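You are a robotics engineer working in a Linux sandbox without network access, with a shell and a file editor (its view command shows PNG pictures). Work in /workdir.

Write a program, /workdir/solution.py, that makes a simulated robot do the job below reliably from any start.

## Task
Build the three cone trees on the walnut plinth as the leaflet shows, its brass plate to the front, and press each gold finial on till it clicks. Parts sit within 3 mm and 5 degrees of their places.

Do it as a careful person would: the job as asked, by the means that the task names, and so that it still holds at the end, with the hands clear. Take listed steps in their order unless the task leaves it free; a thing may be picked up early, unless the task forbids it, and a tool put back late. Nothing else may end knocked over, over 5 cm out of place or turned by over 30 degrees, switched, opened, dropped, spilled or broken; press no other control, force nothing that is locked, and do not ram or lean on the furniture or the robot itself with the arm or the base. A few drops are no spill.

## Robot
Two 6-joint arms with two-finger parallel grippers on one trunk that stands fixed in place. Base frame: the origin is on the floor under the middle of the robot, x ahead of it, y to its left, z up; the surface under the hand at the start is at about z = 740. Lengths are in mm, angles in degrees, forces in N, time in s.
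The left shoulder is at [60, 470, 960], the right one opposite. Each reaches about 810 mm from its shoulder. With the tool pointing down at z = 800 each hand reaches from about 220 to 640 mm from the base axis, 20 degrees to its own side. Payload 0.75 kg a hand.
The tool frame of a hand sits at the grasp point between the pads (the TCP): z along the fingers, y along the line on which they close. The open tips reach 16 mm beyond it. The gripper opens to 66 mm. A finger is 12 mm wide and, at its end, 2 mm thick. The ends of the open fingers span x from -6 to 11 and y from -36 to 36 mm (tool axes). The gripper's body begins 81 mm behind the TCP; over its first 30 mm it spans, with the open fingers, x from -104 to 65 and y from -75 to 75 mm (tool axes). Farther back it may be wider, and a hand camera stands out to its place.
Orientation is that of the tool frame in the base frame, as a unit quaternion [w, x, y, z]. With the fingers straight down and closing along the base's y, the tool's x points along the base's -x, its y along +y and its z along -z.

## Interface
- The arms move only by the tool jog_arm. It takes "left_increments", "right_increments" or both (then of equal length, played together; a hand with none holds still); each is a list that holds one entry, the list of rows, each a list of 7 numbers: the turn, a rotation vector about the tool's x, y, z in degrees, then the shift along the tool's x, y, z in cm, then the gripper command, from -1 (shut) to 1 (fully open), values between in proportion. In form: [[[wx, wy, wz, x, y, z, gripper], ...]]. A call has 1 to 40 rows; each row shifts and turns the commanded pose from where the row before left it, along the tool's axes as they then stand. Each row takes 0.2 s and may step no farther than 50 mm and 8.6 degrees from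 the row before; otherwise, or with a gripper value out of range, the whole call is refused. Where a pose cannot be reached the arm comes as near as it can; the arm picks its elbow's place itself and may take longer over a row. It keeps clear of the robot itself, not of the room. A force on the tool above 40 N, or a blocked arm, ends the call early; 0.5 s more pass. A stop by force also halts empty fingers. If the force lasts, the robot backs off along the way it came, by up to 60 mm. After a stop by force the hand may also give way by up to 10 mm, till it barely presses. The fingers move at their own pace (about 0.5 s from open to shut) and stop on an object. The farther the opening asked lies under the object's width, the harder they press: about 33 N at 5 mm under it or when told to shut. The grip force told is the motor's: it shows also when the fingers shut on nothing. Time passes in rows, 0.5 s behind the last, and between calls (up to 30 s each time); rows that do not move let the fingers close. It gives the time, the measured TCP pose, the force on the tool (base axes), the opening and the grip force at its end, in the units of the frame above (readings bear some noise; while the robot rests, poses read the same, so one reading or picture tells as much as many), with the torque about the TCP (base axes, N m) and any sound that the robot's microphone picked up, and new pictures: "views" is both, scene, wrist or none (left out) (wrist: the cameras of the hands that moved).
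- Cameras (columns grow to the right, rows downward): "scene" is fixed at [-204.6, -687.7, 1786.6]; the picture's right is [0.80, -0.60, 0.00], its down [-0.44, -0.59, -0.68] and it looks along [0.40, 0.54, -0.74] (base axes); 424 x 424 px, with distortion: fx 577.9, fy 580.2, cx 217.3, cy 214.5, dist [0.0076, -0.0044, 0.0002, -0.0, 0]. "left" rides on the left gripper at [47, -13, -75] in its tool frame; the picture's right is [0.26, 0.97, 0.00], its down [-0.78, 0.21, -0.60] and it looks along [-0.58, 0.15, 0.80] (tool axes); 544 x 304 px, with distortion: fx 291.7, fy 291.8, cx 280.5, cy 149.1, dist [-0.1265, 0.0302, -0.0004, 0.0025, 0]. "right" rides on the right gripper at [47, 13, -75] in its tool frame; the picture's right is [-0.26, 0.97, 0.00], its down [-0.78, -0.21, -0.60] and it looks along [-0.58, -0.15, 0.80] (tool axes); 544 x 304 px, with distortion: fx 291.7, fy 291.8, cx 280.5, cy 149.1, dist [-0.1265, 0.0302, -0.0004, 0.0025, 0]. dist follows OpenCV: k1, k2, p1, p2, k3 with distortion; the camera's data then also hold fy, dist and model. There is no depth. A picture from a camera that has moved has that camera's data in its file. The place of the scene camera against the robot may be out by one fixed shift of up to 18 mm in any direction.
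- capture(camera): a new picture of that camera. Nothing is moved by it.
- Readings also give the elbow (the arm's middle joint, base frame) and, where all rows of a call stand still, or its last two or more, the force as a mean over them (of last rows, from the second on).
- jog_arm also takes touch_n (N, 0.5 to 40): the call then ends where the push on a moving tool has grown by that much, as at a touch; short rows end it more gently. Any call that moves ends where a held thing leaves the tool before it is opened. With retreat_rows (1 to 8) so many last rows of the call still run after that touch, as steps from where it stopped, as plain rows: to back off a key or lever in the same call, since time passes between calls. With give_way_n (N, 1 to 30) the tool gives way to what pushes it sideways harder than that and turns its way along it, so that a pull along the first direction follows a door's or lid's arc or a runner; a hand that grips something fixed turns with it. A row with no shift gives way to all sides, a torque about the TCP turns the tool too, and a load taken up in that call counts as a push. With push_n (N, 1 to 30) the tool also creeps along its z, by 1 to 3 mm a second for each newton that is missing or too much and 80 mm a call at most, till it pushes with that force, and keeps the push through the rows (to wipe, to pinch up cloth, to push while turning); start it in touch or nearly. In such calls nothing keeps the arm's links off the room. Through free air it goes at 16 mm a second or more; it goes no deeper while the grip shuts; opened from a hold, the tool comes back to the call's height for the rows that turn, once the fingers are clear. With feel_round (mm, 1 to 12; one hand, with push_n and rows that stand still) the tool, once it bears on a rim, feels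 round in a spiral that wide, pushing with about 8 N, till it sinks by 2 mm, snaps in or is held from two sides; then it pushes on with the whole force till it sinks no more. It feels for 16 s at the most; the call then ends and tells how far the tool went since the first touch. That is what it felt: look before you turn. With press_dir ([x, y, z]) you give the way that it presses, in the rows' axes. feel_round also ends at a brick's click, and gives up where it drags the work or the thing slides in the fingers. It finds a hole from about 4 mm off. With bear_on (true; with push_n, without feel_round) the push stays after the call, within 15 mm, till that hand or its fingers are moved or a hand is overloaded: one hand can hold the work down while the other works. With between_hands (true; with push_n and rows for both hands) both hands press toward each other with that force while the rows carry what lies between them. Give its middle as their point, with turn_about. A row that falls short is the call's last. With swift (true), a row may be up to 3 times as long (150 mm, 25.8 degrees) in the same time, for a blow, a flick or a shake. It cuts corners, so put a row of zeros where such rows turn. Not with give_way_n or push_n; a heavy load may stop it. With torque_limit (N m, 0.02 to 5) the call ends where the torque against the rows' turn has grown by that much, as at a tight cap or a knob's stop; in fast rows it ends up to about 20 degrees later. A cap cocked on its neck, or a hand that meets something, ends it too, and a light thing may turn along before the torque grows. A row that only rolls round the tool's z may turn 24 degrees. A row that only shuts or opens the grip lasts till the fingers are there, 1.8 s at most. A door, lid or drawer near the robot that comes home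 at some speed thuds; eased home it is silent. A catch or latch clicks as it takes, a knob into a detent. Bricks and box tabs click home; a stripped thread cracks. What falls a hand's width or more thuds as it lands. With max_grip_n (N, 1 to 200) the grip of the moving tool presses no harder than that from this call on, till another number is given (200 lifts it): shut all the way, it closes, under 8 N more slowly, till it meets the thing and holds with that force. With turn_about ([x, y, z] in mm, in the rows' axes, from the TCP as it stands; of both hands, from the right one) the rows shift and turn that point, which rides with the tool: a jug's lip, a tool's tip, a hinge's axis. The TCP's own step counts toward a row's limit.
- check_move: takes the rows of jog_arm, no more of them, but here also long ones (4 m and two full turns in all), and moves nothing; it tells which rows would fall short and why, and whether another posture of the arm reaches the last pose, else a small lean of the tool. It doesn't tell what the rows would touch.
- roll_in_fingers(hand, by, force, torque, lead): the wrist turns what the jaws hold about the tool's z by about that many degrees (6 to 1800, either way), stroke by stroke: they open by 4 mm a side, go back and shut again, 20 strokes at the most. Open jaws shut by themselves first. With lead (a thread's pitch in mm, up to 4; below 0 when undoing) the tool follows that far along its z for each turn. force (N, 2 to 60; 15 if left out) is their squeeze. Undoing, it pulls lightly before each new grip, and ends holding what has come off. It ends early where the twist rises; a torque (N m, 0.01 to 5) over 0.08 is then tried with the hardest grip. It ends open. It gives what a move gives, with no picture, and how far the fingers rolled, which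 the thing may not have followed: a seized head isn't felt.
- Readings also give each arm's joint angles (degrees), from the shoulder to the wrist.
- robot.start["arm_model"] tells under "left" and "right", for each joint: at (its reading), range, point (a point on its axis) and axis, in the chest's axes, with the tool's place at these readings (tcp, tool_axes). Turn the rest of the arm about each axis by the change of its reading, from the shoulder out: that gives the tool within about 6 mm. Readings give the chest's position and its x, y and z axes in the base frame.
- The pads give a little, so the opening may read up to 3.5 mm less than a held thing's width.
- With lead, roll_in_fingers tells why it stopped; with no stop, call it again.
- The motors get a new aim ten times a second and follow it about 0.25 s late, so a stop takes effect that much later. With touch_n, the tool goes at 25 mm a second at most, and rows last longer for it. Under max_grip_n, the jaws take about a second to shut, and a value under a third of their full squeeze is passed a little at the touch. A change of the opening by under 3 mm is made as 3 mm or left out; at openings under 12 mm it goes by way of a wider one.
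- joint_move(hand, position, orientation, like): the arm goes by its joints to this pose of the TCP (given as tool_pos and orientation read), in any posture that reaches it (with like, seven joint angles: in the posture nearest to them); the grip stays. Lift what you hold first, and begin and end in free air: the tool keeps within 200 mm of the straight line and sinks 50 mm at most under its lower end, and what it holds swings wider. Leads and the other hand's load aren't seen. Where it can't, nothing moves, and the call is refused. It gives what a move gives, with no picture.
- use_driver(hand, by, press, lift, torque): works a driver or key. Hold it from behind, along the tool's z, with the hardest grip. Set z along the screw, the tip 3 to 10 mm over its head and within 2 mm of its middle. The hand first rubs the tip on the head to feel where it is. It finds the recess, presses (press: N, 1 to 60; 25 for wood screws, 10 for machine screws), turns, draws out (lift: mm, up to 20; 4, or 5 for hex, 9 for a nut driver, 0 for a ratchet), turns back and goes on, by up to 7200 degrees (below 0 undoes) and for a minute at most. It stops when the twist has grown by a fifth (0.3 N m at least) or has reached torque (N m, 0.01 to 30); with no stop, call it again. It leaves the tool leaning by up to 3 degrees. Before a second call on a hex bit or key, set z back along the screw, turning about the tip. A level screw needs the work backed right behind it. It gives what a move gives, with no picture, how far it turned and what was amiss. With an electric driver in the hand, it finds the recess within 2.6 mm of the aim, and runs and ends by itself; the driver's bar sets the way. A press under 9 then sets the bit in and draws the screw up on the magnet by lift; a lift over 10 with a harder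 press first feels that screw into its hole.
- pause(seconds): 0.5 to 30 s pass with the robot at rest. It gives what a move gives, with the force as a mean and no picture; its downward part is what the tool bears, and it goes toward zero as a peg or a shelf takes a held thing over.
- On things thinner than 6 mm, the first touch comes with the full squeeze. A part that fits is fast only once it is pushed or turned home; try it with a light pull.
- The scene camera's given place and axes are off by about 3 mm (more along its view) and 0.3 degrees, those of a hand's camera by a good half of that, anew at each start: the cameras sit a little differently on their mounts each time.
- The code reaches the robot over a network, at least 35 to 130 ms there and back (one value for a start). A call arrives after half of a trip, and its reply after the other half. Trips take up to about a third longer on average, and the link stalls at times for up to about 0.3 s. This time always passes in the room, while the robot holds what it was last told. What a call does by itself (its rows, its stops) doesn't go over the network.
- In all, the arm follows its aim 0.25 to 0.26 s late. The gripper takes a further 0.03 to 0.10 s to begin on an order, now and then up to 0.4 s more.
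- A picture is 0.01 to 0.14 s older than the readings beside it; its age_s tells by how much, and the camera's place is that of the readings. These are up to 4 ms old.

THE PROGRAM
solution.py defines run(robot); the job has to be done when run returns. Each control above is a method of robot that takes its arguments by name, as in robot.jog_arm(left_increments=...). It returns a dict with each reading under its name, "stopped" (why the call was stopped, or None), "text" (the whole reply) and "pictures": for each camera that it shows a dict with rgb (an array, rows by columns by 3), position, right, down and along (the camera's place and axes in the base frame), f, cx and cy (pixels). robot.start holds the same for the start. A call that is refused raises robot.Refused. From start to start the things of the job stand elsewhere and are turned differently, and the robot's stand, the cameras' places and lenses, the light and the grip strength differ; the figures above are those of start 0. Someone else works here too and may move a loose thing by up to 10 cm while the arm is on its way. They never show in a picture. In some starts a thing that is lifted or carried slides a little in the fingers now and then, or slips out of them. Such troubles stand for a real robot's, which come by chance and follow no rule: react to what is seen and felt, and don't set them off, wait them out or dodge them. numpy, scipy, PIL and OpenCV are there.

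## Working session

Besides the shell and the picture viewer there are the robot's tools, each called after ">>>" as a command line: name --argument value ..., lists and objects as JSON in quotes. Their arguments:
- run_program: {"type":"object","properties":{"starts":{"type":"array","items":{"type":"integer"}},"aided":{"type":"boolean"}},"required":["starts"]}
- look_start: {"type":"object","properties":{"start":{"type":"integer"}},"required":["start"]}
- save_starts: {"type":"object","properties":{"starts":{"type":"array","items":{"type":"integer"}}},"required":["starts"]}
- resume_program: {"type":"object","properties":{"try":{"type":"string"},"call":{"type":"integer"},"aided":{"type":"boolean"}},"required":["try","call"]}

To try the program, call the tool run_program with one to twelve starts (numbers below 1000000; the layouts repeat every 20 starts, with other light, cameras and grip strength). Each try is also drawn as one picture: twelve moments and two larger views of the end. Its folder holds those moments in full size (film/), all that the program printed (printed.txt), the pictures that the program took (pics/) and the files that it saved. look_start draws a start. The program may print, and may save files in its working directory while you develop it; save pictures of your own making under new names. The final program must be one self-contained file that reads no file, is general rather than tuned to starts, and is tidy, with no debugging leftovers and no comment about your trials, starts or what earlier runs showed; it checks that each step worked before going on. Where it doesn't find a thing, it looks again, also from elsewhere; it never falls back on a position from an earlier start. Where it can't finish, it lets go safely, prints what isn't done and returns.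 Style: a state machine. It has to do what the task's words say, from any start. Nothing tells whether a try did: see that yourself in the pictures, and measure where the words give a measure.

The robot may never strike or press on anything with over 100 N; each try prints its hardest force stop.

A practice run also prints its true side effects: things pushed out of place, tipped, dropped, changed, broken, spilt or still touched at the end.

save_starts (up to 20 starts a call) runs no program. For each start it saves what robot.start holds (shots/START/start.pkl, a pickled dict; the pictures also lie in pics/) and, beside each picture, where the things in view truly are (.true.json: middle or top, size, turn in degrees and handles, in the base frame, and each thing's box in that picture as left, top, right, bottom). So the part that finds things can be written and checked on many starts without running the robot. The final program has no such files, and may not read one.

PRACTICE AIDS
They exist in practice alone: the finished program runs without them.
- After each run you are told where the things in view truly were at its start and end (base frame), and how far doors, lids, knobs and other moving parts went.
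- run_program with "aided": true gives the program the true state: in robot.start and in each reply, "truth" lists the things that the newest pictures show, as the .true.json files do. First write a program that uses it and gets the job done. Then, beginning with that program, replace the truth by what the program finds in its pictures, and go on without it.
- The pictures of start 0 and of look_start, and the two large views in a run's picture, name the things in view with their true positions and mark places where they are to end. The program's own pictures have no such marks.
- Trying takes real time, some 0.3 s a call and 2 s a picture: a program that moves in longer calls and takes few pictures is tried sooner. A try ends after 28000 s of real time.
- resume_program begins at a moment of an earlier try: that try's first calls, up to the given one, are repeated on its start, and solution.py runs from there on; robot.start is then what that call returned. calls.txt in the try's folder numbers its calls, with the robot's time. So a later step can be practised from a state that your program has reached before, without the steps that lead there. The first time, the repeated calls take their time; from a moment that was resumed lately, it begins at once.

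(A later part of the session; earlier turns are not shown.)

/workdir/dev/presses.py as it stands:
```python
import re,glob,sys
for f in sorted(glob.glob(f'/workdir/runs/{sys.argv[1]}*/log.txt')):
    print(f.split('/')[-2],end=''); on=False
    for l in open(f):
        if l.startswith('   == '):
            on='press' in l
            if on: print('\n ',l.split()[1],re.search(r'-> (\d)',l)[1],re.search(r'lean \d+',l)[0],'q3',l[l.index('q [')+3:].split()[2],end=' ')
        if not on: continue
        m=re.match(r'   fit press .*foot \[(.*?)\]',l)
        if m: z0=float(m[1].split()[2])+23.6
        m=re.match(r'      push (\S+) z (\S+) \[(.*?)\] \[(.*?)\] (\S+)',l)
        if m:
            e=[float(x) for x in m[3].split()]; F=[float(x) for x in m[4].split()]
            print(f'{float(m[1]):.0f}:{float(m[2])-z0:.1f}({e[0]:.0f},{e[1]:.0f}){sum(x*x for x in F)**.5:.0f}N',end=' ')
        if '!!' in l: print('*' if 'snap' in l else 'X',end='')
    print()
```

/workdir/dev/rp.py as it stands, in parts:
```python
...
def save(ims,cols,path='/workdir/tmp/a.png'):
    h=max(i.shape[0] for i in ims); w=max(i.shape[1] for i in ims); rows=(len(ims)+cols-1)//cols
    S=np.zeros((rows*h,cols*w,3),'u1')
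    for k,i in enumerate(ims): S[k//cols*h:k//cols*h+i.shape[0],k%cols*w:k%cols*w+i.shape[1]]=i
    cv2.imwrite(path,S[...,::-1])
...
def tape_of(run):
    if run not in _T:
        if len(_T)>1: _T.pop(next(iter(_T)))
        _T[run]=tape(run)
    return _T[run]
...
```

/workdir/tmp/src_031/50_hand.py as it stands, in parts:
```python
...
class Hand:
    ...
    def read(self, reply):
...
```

```bash
cd /workdir && cat > dev/t60.py <<'EOF'
exec(open('/workdir/dev/rp.py').read())
np.set_printoptions(precision=2,suppress=True,linewidth=200)
T=tape_of('031_start106')
seen={}
ims=[]
for n in range(842,890):
    name,a,r=T[n]
    if name=='capture':
        ims.append((n,r['pictures'][a['camera']]['rgb']))
        for t in r.get('truth',[]):
            seen[(t['name'],tuple(t['centre']))]=(t['tilt'],t['yaw'],t['foot_top_z'])
for k in sorted(seen): print(k,seen[k])
print([n for n,_ in ims])
save([i for n,i in ims if n in(849,851,853,855,857,859,871,873,875,877,879,881)],3)
print(T[837][2]['text'])
print(T[838][2]['text'])
EOF
python3 dev/t60.py; sed -n 500,700p runs/031_start106/log.txt | grep -v "   go " | cut -c1-220
```

```text
('brocade tree cone', (405.0, -117.0, 851.0)) (0, 8.0, [811.0, 891.0])
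('daisy collar', (403.0, 92.0, 866.0)) (8, 150.0, [852.0, 880.0])
('daisy collar', (404.0, 90.0, 866.0)) (7, 173.0, [852.0, 880.0])
('daisy collar', (404.0, 91.0, 866.0)) (8, 170.0, [852.0, 881.0])
('daisy collar', (405.0, -117.0, 843.0)) (0, 155.0, [833.0, 853.0])
('daisy collar', (405.0, 92.0, 866.0)) (7, 159.0, [852.0, 881.0])
('daisy collar', (407.0, -14.0, 883.0)) (0, 12.0, [873.0, 893.0])
('daisy collar', (409.0, 95.0, 870.0)) (10, 128.0, [854.0, 886.0])
('daisy collar', (412.0, 84.0, 867.0)) (8, -34.0, [853.0, 881.0])
('daisy collar', (417.0, 88.0, 866.0)) (7, 7.0, [852.0, 880.0])
('gold finial', (495.0, -380.0, 761.0)) (0, -90.0, [746.0, 776.0])
('large disc', (408.0, -13.0, 818.0)) (0, 151.0, [808.0, 828.0])
('long rod', (408.0, -13.0, 848.0)) (0, -81.0, [752.0, 943.0])
('medium disc', (409.0, 92.0, 818.0)) (0, -136.0, [808.0, 828.0])
('medium disc', (410.0, 91.0, 818.0)) (1, -150.0, [808.0, 829.0])
('medium disc', (411.0, 91.0, 818.0)) (1, -141.0, [807.0, 829.0])
('medium disc', (412.0, 90.0, 818.0)) (1, -141.0, [808.0, 829.0])
('medium disc', (412.0, 91.0, 818.0)) (1, -136.0, [808.0, 829.0])
('medium rod', (408.0, 91.0, 846.0)) (2, -51.0, [760.0, 932.0])
('medium rod', (409.0, 91.0, 844.0)) (2, -4.0, [758.0, 930.0])
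('medium rod', (412.0, 90.0, 841.0)) (1, 161.0, [755.0, 927.0])
('medium rod', (412.0, 90.0, 842.0)) (2, 167.0, [756.0, 927.0])
('medium rod', (413.0, 90.0, 841.0)) (2, 165.0, [755.0, 927.0])
('medium rod', (413.0, 90.0, 846.0)) (2, 133.0, [760.0, 932.0])
('medium rod', (413.0, 91.0, 841.0)) (2, 164.0, [756.0, 927.0])
('paisley tree cone', (407.0, -14.0, 871.0)) (0, -21.0, [811.0, 931.0])
('short rod', (405.0, -117.0, 828.0)) (1, -81.0, [752.0, 904.0])
('short rod', (406.0, -117.0, 828.0)) (1, -81.0, [752.0, 904.0])
('small disc', (405.0, -117.0, 818.0)) (0, -10.0, [808.0, 828.0])
('striped tree cone', (404.0, 90.0, 864.0)) (7, 119.0, [809.0, 919.0])
('striped tree cone', (404.0, 91.0, 865.0)) (8, 122.0, [809.0, 920.0])
('striped tree cone', (404.0, 92.0, 864.0)) (8, 114.0, [809.0, 920.0])
('striped tree cone', (405.0, 92.0, 865.0)) (7, 117.0, [810.0, 919.0])
('striped tree cone', (410.0, 95.0, 868.0)) (10, 90.0, [812.0, 925.0])
('striped tree cone', (411.0, 84.0, 865.0)) (8, -94.0, [809.0, 921.0])
('striped tree cone', (417.0, 88.0, 865.0)) (7, -48.0, [809.0, 920.0])
('wooden spool', (405.0, -117.0, 791.0)) (0, 100.0, [774.0, 808.0])
('wooden spool', (408.0, -12.0, 791.0)) (0, -159.0, [774.0, 808.0])
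('wooden spool', (410.0, 91.0, 791.0)) (0, -61.0, [774.0, 808.0])
('wooden spool', (410.0, 92.0, 791.0)) (0, -66.0, [774.0, 808.0])
('wooden spool', (411.0, 91.0, 791.0)) (0, -59.0, [774.0, 808.0])
('wooden spool', (412.0, 91.0, 791.0)) (0, -64.0, [774.0, 808.0])
[845, 847, 849, 851, 853, 855, 857, 859, 861, 863, 865, 868, 870, 872, 874, 876, 878, 880, 882, 884, 886, 888]
t: 1081.8
left_tool_pos: [406.3, 93.1, 864.7]
left_orientation: [-0.013, 0.618, 0.785, -0.043]
left_force: [1.6, -0.8, 14.8]
left_torque: [0.14, 0.0, -0.04]
left_opening: 65.9
left_grasp_force: 0.0
left_joint angles: [45.4, 37.7, 0.0, 71.3, 5.4, 72.0, -32.7]
left_elbow: [222.0, 306.0, 1161.0]
right_tool_pos: [268.4, -487.3, 1066.0]
right_orientation: [-0.017, 0.035, 0.999, -0.003]
right_force: [5.9, 0.7, 2.9]
right_torque: [0.04, -0.24, 0.03]
right_opening: 44.0
right_grasp_force: 0.0
right_joint angles: [-4.4, -27.2, 0.0, 115.0, -0.4, 94.1, -0.4]
right_elbow: [-24.0, -464.1, 1254.0]
left joints allow a turn about the tool's z of: [140.0, -200.0]
chest position: [-0.3, -0.0, 959.8]
chest axes: [[1.0, 0.0, 0.0002], [0.0, 1.0, 0.0], [-0.0002, 0.0, 1.0]]
heard: thud, thud
t: 1083.0
left_tool_pos: [405.3, 93.9, 858.0]
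left_orientation: [-0.017, 0.618, 0.785, -0.041]
left_force: [3.7, -5.4, -1.5]
left_torque: [0.15, 0.11, -0.03]
left_opening: 65.9
left_grasp_force: 0.1
left_joint angles: [45.5, 38.4, 0.0, 71.4, 5.1, 71.7, -32.6]
left_elbow: [223.1, 303.9, 1158.1]
right_tool_pos: [268.3, -487.3, 1066.4]
right_orientation: [-0.016, 0.035, 0.999, -0.003]
right_force: [-2.6, -0.1, -2.3]
right_torque: [-0.09, -0.15, -0.03]
right_opening: 44.0
right_grasp_force: 0.0
right_joint angles: [-4.4, -27.3, 0.0, 115.0, -0.4, 94.1, -0.4]
right_elbow: [-24.0, -464.1, 1254.0]
left joints allow a turn about the tool's z of: [140.0, -200.0]
chest position: [-0.1, -0.0, 959.8]
chest axes: [[1.0, 0.0, 0.0], [0.0, 1.0, 0.0], [0.0, 0.0, 1.0]]
heard: thud
stops so far: 1, the hardest at 172 N
stopped in row 1 (left hand): the force on the tool passed its limit at 172 N (the readings are from after the stop); the commanded pose is now the measured one
   fit measured d [-1.1 -0.4 -0.7] foot [413.9  -9.3 810.8] tilt 0.8 sup 0.61 T[495.0, -380.0, 761.0] 0
   fit tenon_in d [0.6 0.8 0.2] foot [414.9  -6.9 933.2] tilt 0.0 sup 0.52 T[495.0, -380.0, 761.0] 0
[893 t1182 c84] approach
   fit approach d [0.1 1.5 0.1] foot [ 505.1 -372.4  746.3] tilt 0.4 sup 0.62 T[495.0, -380.0, 761.0] 0
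[896 t1188 c84] grasp
   grip [4.  0.  9.1] lean 18.5 open 21.3 y off 1.1
[902 t1196 c84] carry
   held 903 [3.5 0.3 8.4] lean 18.7 side 0.0 sup 0.72 open 21.3 mid [ 506.8 -372.5  807.2] T[497.0, -380.0, 807.0] 1
[903 t1196 c84] mate
   held 905 [3.4 0.3 8.5] lean 18.5 side 0.1 sup 0.68 open 21.3 mid [415.6  -9.6 968.2] T[409.0, -16.0, 967.0] 1
   fit measured d [-0.   0.1 -0. ] foot [413.9  -9.3 810.7] tilt 0.8 sup 0.60 T[409.0, -16.0, 967.0] 1
   fit tenon_in d [0.6 0.7 0.3] foot [414.9  -6.8 933.2] tilt 0.1 sup 0.47 T[409.0, -16.0, 967.0] 1
      sink 911 True 791:(0.9 0.1 0.0) 952:(0.0 -0.5 -0.2) 949:(0.8 1.8 3.4) 947:(-1.0 0.4 -1.5) 943:(-0.3 1.3 -2.3) 940:(0.3 0.5 0.7) 938:(0.3 0.4 0.9)
      sink 913 True 936:(0.6 0.7 2.1) 934:(0.3 -0.4 2.2)
[913 t1206 c85] release
[916 t1210 c85] inspect
   fit see_placed d [-0.2  0.7  1. ] foot [415.   -6.9 934.3] tilt 1.5 sup 0.77 T[408.0, -13.0, 949.0] 0
   book 1 finial True 1
   book 1 finial True 1
[917 t1210 c85] choose
   == right press finial [415.   -6.9 934.3] tilt 2 -> 1 None lean 17 q [52.1 37.9 54.7  0.1 74.9 -4.5]
[917 t1210 c85] press
   fit press d [-0.2 -0.3  0.6] foot [414.8  -7.2 934.9] tilt 1.4 sup 0.74 T[408.0, -13.0, 949.0] 0
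      push 2.0 z 957.8 [ 0.  -0.2 -5.2] [-3.3 -5.3  0.6] 65.9
      push 4.0 z 955.7 [-0.2 -0.2 -1.9] [0.4 0.4 6. ] 65.9
      push 6.0 z 955.4 [ 0.  -0.2 -0.1] [-2.7 -1.6  9.4] 65.9
      push 8.0 z 954.8 [ 0.5  0.4 -0.5] [ 7.5 10.6 17. ] 65.9
      push 10.0 z 954.8 [ 0.7  0.4 -0.1] [ 2.5  3.  15.6] 65.9
      push 12.0 z 954.8 [ 0.6  0.1 -0.1] [ 4.   5.2 17.8] 65.9
      push 14.0 z 955.1 [ 1.1 -0.4  0.2] [ 4.4  6.6 18.5] 65.9
      !! 931 None ['heard: snap']
      push 16.0 z 953.9 [ 0.6 -1.5 -1.3] [ 8.6 10.5 24.2] 65.9
[934 t1228 c85] inspect
   fit see_placed d [-0.5  2.1  1.2] foot [414.7  -5.5 934.5] tilt 1.4 sup 0.77 T[408.0, -11.0, 948.0] 1
   book 1 finial True 1
   book 1 finial True 1
[935 t1228 c85] choose
   == right finial [ 325.  -375.   746.2] tilt 0 -> 0 None lean 10 q [ 13.1  15.3 138.7  20.5  27.6 -93.2]
[935 t1228 c86] sight
   fit measured d [-0.5  1.4 -0.7] foot [ 412.7 -111.4  810.8] tilt 0.3 sup 0.60 T[408.0, -12.0, 948.0] 0
   fit tenon_in d [0.2 0.2 0.2] foot [ 413.1 -110.7  893.1] tilt 0.1 sup 0.53 T[408.0, -12.0, 948.0] 0
[939 t1235 c87] approach
   fit approach d [-0.4  0.9 -0. ] foot [ 324.5 -374.1  746.2] tilt 0.0 sup 0.45 T[408.0, -12.0, 948.0] 0
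[942 t1239 c87] grasp
   grip [4.3 0.  9.3] lean 10.0 open 21.1 y off -0.1
[948 t1247 c87] carry
   held 949 [4.1 0.2 8.8] lean 10.1 side -0.1 sup 0.62 open 21.1 mid [ 324.7 -372.4  806.8] T[408.0, -12.0, 948.0] 0
[949 t1247 c87] mate
   held 951 [4.1 0.2 8.8] lean 9.9 side 0.0 sup 0.56 open 21.1 mid [ 413.6 -113.3  929.1] T[408.0, -12.0, 948.0] 0
   fit measured d [0. 0. 0.] foot [ 413.3 -111.6  810.8] tilt 0.6 sup 0.55 T[408.0, -12.0, 948.0] 0
   fit tenon_in d [0.2 0.2 0.2] foot [ 413.1 -110.7  893.2] tilt 0.1 sup 0.54 T[408.0, -12.0, 948.0] 0
      sink 957 True 791:(0.7 1.4 -0.2) 912:(0.8 -0.3 -0.2) 909:(-0.1 -0.2 2.1) 907:(-0.4 -0.0 1.4) 906:(-0.5 -0.1 -0.9) 903:(1.2 0.1 1.2) 901:(1.0 -0.3 -0.6)
      sink 959 True 898:(-0.1 0.5 -0.3) 895:(0.2 1.0 -0.7)
[959 t1257 c87] release
[962 t1261 c87] inspect
   fit see_placed d [-0.5  2.5  1.2] foot [ 413.  -110.   894.5] tilt 0.7 sup 0.61 T[409.0, -13.0, 948.0] 0
   book 0 finial True 1
   book 0 finial True 1
[963 t1261 c88] choose
   == right press finial [ 413.  -110.   894.5] tilt 1 -> 0 None lean 11 q [ 42.2  29.9  75.6   8.   74.  -70.8]
[963 t1261 c88] press
   fit press d [-0.6 -0.4  0.2] foot [ 412.5 -110.6  894.6] tilt 1.4 sup 0.66 T[409.0, -13.0, 948.0] 0
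      push 2.0 z 923.6 [ 1.   0.3 -0.4] [-0.2  0.1  9.2] 65.9
      push 4.0 z 923.6 [1.2 0.3 0. ] [ 4.2  4.1 11.5] 65.9
      push 6.0 z 923.6 [ 1.   0.2 -0. ] [ 2.4  2.3 12.1] 65.9
      push 8.0 z 923.7 [ 1.4 -0.6  0.2] [ 3.9  3.7 13.2] 65.9
      !! 974 None ['heard: snap']
      push 10.0 z 921.6 [ 0.5 -1.7 -2. ] [7.5 8.7 4.8] 65.9
[977 t1278 c88] inspect
   fit see_placed d [-1.1 -0.3 -0.8] foot [ 412.5 -112.7  892.5] tilt 0.6 sup 0.17 T[409.0, -18.0, 948.0] 1
   fit see_placed d [-1.  -0.7 -0.1] foot [ 412.5 -113.   893.1] tilt 0.3 sup 0.10 T[410.0, -18.0, 948.0] 0
   TROUBLE 982 the finial is not on its tree
[982 t1282 c88] recover
[985 t1287 c88] survey
   fit find_plinth d [ 0.2 -0.4  0.4] foot [ 412.6 -170.   774.4] tilt 90.0 sup 0.64 T[410.0, -18.0, 948.0] 0
   stock 0 [] holes [ 413.8 -115.4  774.4  416.2  -10.4  774.4  418.6   94.6  774.4]
[1032 t1364 c100] inspect
   fit see_placed d [0. 0. 0.] foot [ 413.8 -115.4  893.4] tilt 0.0 sup 0.00 T[410.0, -18.0, 948.0] 0
   fit see_placed d [-2.3  0.9  1. ] foot [ 411.5 -114.4  894.4] tilt 0.3 sup 0.12 T[410.0, -18.0, 948.0] 0
   TROUBLE 1037 the finial is not on its tree
[1037 t1382 c101] recover
[1039 t1384 c101] survey
   fit find_plinth d [ 0.2 -0.4  0.3] foot [ 412.5 -169.9  774.3] tilt 90.0 sup 0.63 T[410.0, -18.0, 948.0] 0
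   stock 1 [('finia', 262, 184, 756, 90)] holes [ 413.8 -115.4  774.3  416.2  -10.4  774.3  418.7   94.6  774.3]
[1086 t1464 c113] inspect
   fit see_placed d [0. 0. 0.] foot [ 413.8 -115.4  893.3] tilt 0.0 sup 0.00 T[410.0, -18.0, 948.0] 0
   fit see_placed d [-2.2  1.3 -2.6] foot [ 411.7 -114.4  890.7] tilt 1.6 sup 0.14 T[410.0, -18.0, 948.0] 0
   TROUBLE 1091 the finial is not on its tree
[1091 t1482 c113] recover
[1093 t1484 c113] survey
   fit find_plinth d [ 0.3 -0.6  0.4] foot [ 412.6 -170.2  774.4] tilt 90.0 sup 0.62 T[410.0, -18.0, 948.0] 0
   stock 0 [] holes [ 413.8 -115.6  774.4  416.3  -10.6  774.4  418.7   94.4  774.4]
[1140 t1563 c128] choose
[1140 t1563 c128] finish
```

View /workdir/tmp/a.png

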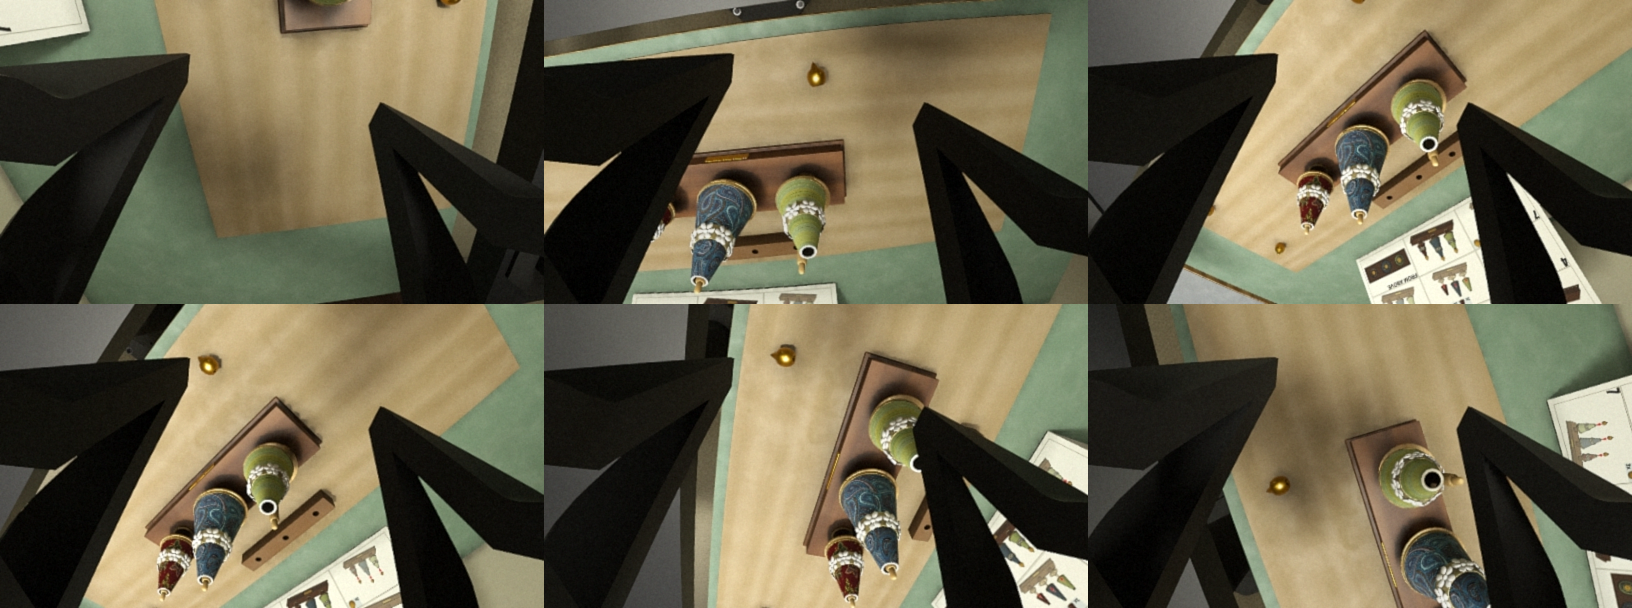

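```bash
cd /workdir && cat > dev/t60.py <<'EOF'
exec(open('/workdir/dev/rp.py').read())
np.set_printoptions(precision=2,suppress=True,linewidth=200)
T=tape_of('031_start106')
ims=[]
for n in range(962,985):
    name,a,r=T[n]
    if name!='capture':
        k=[k for k in a if 'incr' in k][0]
        print(n,k,np.array(a[k])[0].sum(0)[:6],len(a[k][0]),r['t'],r['right_tool_pos'],r['right_force'],r['stopped'],[l for l in r['text'].splitlines() if 'heard' in l])
    else:
        ims.append(r['pictures'][a['camera']]['rgb'])
        print(n,[(t['name'],t['centre'],t['tilt']) for t in r['truth'] if t['name'].startswith(('short','brocade','gold','small'))],[l for l in r['text'].splitlines() if 'heard' in l])
save(ims,3)
for n in range(len(T)):
    name,a,r=T[n]
    h=[l for l in r.get('text','').splitlines() if 'heard' in l]
    if h: print(n,name,h)
EOF
python3 dev/t60.py; for r in 100 107 108 109 111 113 114; do python3 dev/presses.py 031_start$r; grep -h "!!" runs/031_start$r/log.txt | cut -c1-150; done
```

```text
962 right_increments [ 0.31 -1.41  0.63 -0.06 -0.38 -7.61] 7 1261.2 [402.0, -126.9, 976.3] [-1.1, -0.7, -6.3] None []
963 [('short rod', [405.0, -117.0, 828.0], 1), ('small disc', [406.0, -117.0, 818.0], 0), ('brocade tree cone', [405.0, -117.0, 851.0], 0), ('gold finial', [409.0, -13.0, 948.0], 0)] []
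964 right_increments [-10.44   2.96 -59.68  -0.16  -0.07   6.87] 13 1264.8 [405.5, -117.8, 927.8] [-8.8, -6.9, -1.6] None []
965 right_increments [0. 0. 0. 0. 0. 0.] 2 1266.0 [405.7, -117.7, 927.8] [-1.8, -1.6, 1.8] None []
966 [('short rod', [405.0, -117.0, 828.0], 1), ('small disc', [406.0, -117.0, 818.0], 0), ('brocade tree cone', [405.0, -117.0, 851.0], 0), ('gold finial', [409.0, -13.0, 948.0], 0)] []
967 right_increments [-0.22  0.38 -0.68 -0.53  0.13  7.93] 7 1268.2 [400.7, -104.3, 853.6] [2.6, 1.2, 3.9] None []
968 right_increments [-0.17 -0.11  0.78  0.32 -0.03  0.32] 1 1269.0 [399.6, -104.2, 850.2] [1.5, 2.0, 3.7] None []
969 right_increments [ 0.1   0.18 -0.14  0.09  0.    0.3 ] 1 1269.8 [400.4, -103.4, 849.8] [2.5, 4.6, 7.6] None []
970 right_increments [-0.51  0.17 -0.13  0.11  0.17  0.09] 1 1270.6 [400.8, -104.5, 849.4] [-0.2, 0.1, 9.2] None []
971 right_increments [-0.29  0.29 -0.02  0.14  0.09  0.29] 1 1271.3 [401.1, -104.4, 849.4] [4.2, 4.1, 11.5] None []
972 right_increments [-0.29  0.29 -0.02  0.14  0.09  0.25] 1 1272.1 [400.8, -104.6, 849.4] [2.4, 2.3, 12.1] None []
973 right_increments [-0.29  0.29 -0.02  0.14  0.09  0.25] 1 1272.9 [401.5, -105.8, 849.5] [3.9, 3.7, 13.2] None []
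974 right_increments [-0.29  0.29 -0.02  0.13  0.09  0.24] 1 1273.7 [400.4, -107.2, 847.4] [7.5, 8.7, 4.8] None ['heard: snap']
975 right_increments [ 2.82 -1.31 -0.48 -0.78 -0.68 -2.27] 3 1274.9 [396.5, -111.4, 835.6] [0.8, 1.1, -4.1] None []
976 right_increments [ 0.76 -1.03  0.25  0.19  0.44 -0.81] 4 1276.2 [397.1, -110.4, 847.2] [9.1, 8.9, -2.4] None []
977 right_increments [ 0.49  0.26  0.48 -0.09 -0.57 -8.53] 8 1278.4 [404.0, -118.6, 924.8] [-1.3, -0.9, -4.3] None []
978 [('short rod', [249.0, 94.0, 769.0], 99), ('small disc', [247.0, 74.0, 772.0], 102), ('brocade tree cone', [245.0, 117.0, 767.0], 102), ('gold finial', [409.0, -18.0, 948.0], 1)] []
979 right_increments [-0.12  2.32 -0.6  -0.17  1.48 -1.9 ] 6 1280.4 [395.5, -125.2, 950.3] [11.4, 9.2, 0.9] None []
980 [('short rod', [249.0, 94.0, 769.0], 99), ('small disc', [247.0, 74.0, 772.0], 103), ('brocade tree cone', [245.0, 117.0, 767.0], 102), ('gold finial', [409.0, -18.0, 948.0], 1)] []
981 right_increments [-1.7   5.16  4.32  5.47 -2.79  7.92] 6 1282.3 [433.9, -158.4, 887.2] [2.1, 1.6, 3.7] None []
982 [('short rod', [249.0, 94.0, 769.0], 99), ('small disc', [247.0, 74.0, 772.0], 103), ('brocade tree cone', [245.0, 117.0, 767.0], 102), ('gold finial', [410.0, -18.0, 948.0], 0)] []
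983 right_increments [0. 0. 0. 0. 0. 0.] 3 1283.6 [433.9, -158.4, 887.2] [2.4, 2.3, 3.6] None []
984 right_increments [0. 0. 0. 0. 0. 0.] 3 1284.8 [433.9, -158.4, 887.2] [1.9, 2.6, 3.9] None []
031_start100
  right 0 lean 5 q3 87.4 2:-0.4(-0,-0)4N 4:-2.0(-1,-0)8N *6:-3.2(-1,0)11N 
  left 2 lean 1 q3 78. 2:0.5(-1,1)5N 4:-3.2(-2,1)9N 6:-3.7(-2,0)12N 8:-4.0(-2,-0)15N X10:-4.3(-2,-0)14N 12:-4.0(-3,-1)19N *14:-5.3(-2,-0)17N 
  right 1 lean 10 q3 60.6 *2:5.8(0,0)13N 
      !! 772 None ['heard: snap']
      !! 816 None ['heard: thud']
      !! 818 None ['heard: snap']
      !! 856 None ['heard: snap']
031_start107
  right 0 lean 5 q3 60.1 2:-0.5(-1,0)7N 4:-3.9(-2,-1)8N 6:-4.1(-2,0)10N *8:-5.2(-2,0)15N 
  left 2 lean 1 q3 96.6 2:1.7(-1,-0)5N 4:-1.8(-2,0)5N 6:-3.4(-1,-1)11N 8:-3.8(-1,-2)16N *10:-4.7(-1,-2)17N 
  left 1 lean 1 q3 72.1 2:1.1(-2,-1)4N 4:-2.9(-3,-0)5N 6:-3.6(-2,-2)17N 8:-3.8(-3,-1)19N 10:-4.0(-3,-1)17N *12:-4.8(-3,-0)16N 
      !! 822 None ['heard: snap']
      !! 868 None ['heard: snap']
      !! 915 None ['heard: snap']
031_start108
  left 2 lean 1 q3 74.8 2:-0.5(-0,1)4N 4:-2.1(0,2)8N *6:-3.2(1,1)7N 
  right 0 lean 10 q3 92.8 2:0.1(-1,-0)3N 4:-1.7(-1,-0)8N 6:-2.0(-1,0)10N 8:-2.1(-1,-0)11N 10:-2.3(-1,0)17N *12:-3.3(-2,-1)18N 
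  right 1 lean 11 q3 60.4 2:6.6(-0,-0)10N *4:5.5(-0,0)10N 
      !! 828 None ['heard: snap']
      !! 871 None ['heard: snap']
      !! 910 None ['heard: snap']
031_start109
  right 0 lean 11 q3 51.6 2:-1.2(1,-1)6N 4:-3.2(1,-1)7N *6:-4.8(2,-1)15N 
  left 1 lean 1 q3 61.1 2:-1.6(-1,0)6N 4:-4.1(-2,-1)6N 6:-4.6(-2,-1)12N *8:-5.6(-2,-1)14N 
  left 2 lean 1 q3 87.4 2:-0.1(-1,0)4N 4:-3.6(-1,1)5N 6:-4.5(-1,0)10N 8:-4.7(-1,0)12N 10:-4.7(-1,0)15N 12:-4.8(-1,0)18N 14:-5.1(-0,0)17N *16:-5.9(-1,0)21N 
      !! 615 stopped in row 6 (right hand): the held thing left the tool; the commanded pose is now the measured one []
      !! 940 None ['heard: snap']
      !! 980 None ['heard: snap']
      !! 1047 None ['heard: snap']
031_start111
  right 0 lean 1 q3 53.5 2:-1.3(-0,-1)5N 4:-2.8(-1,-1)8N 6:-3.1(-2,-0)10N 8:-3.2(-2,-0)11N 10:-3.1(-2,0)14N 12:-3.2(-2,0)17N 14:-3.6(-2,1)17N *16:-4.3(-3,1)17N 
  left 2 lean 1 q3 97.4 2:1.6(-1,1)5N 4:-1.1(-1,1)5N 6:-1.8(-1,1)10N *8:-3.0(-1,1)15N 
  left 1 lean 1 q3 72.4 2:0.0(-0,0)4N 4:-2.0(-0,1)14N 6:-2.1(-0,1)13N 8:-2.2(0,1)15N 10:-2.4(1,1)16N *12:-3.4(0,2)21N 
      !! 868 None ['heard: snap']
      !! 912 None ['heard: snap']
      !! 957 None ['heard: snap']
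031_start113
  left 2 lean 0 q3 88.7 2:0.7(0,1)3N 4:-2.5(0,2)3N 6:-3.6(0,2)10N *8:-4.8(1,2)12N 
  right 0 lean 0 q3 70.7 2:-0.1(0,0)3N 4:-3.1(0,-1)13N 6:-3.3(0,-1)10N *8:-4.1(1,-1)10N 
  left 1 lean 1 q3 56.3 2:0.5(0,1)4N 4:-2.9(0,1)5N *6:-4.9(1,1)14N 
      !! 799 None ['heard: snap']
      !! 842 None ['heard: snap']
      !! 882 None ['heard: snap']
031_start114
  right 1 lean 7 q3 53.1 2:-1.4(-1,0)6N 4:-2.8(-1,0)9N 6:-2.9(-0,1)11N *8:-4.3(-1,-0)20N 
  right 0 lean 0 q3 82.9 2:-1.0(0,-1)4N 4:-2.4(0,-1)8N 6:-2.5(-0,-1)11N 8:-2.6(0,-1)10N 10:-3.0(0,-1)17N 12:-3.0(0,-1)18N 14:-3.1(0,-1)19N 16:-3.1(0,-1)19N *18:-3.9(-0,-2)23N 
  left 2 lean 1 q3 76.1 2:1.0(-0,-0)3N 4:-2.2(-1,0)7N 6:-3.3(-1,-0)11N *8:-4.1(-0,-1)18N 
      !! 826 None ['heard: snap']
      !! 872 None ['heard: snap']
      !! 914 None ['heard: snap']Traceback (most recent call last):
  File "/workdir/dev/t60.py", line 15, in <module>
    name,a,r=T[n]
    ^^^^^^^^
ValueError: too many values to unpack (expected 3)
```

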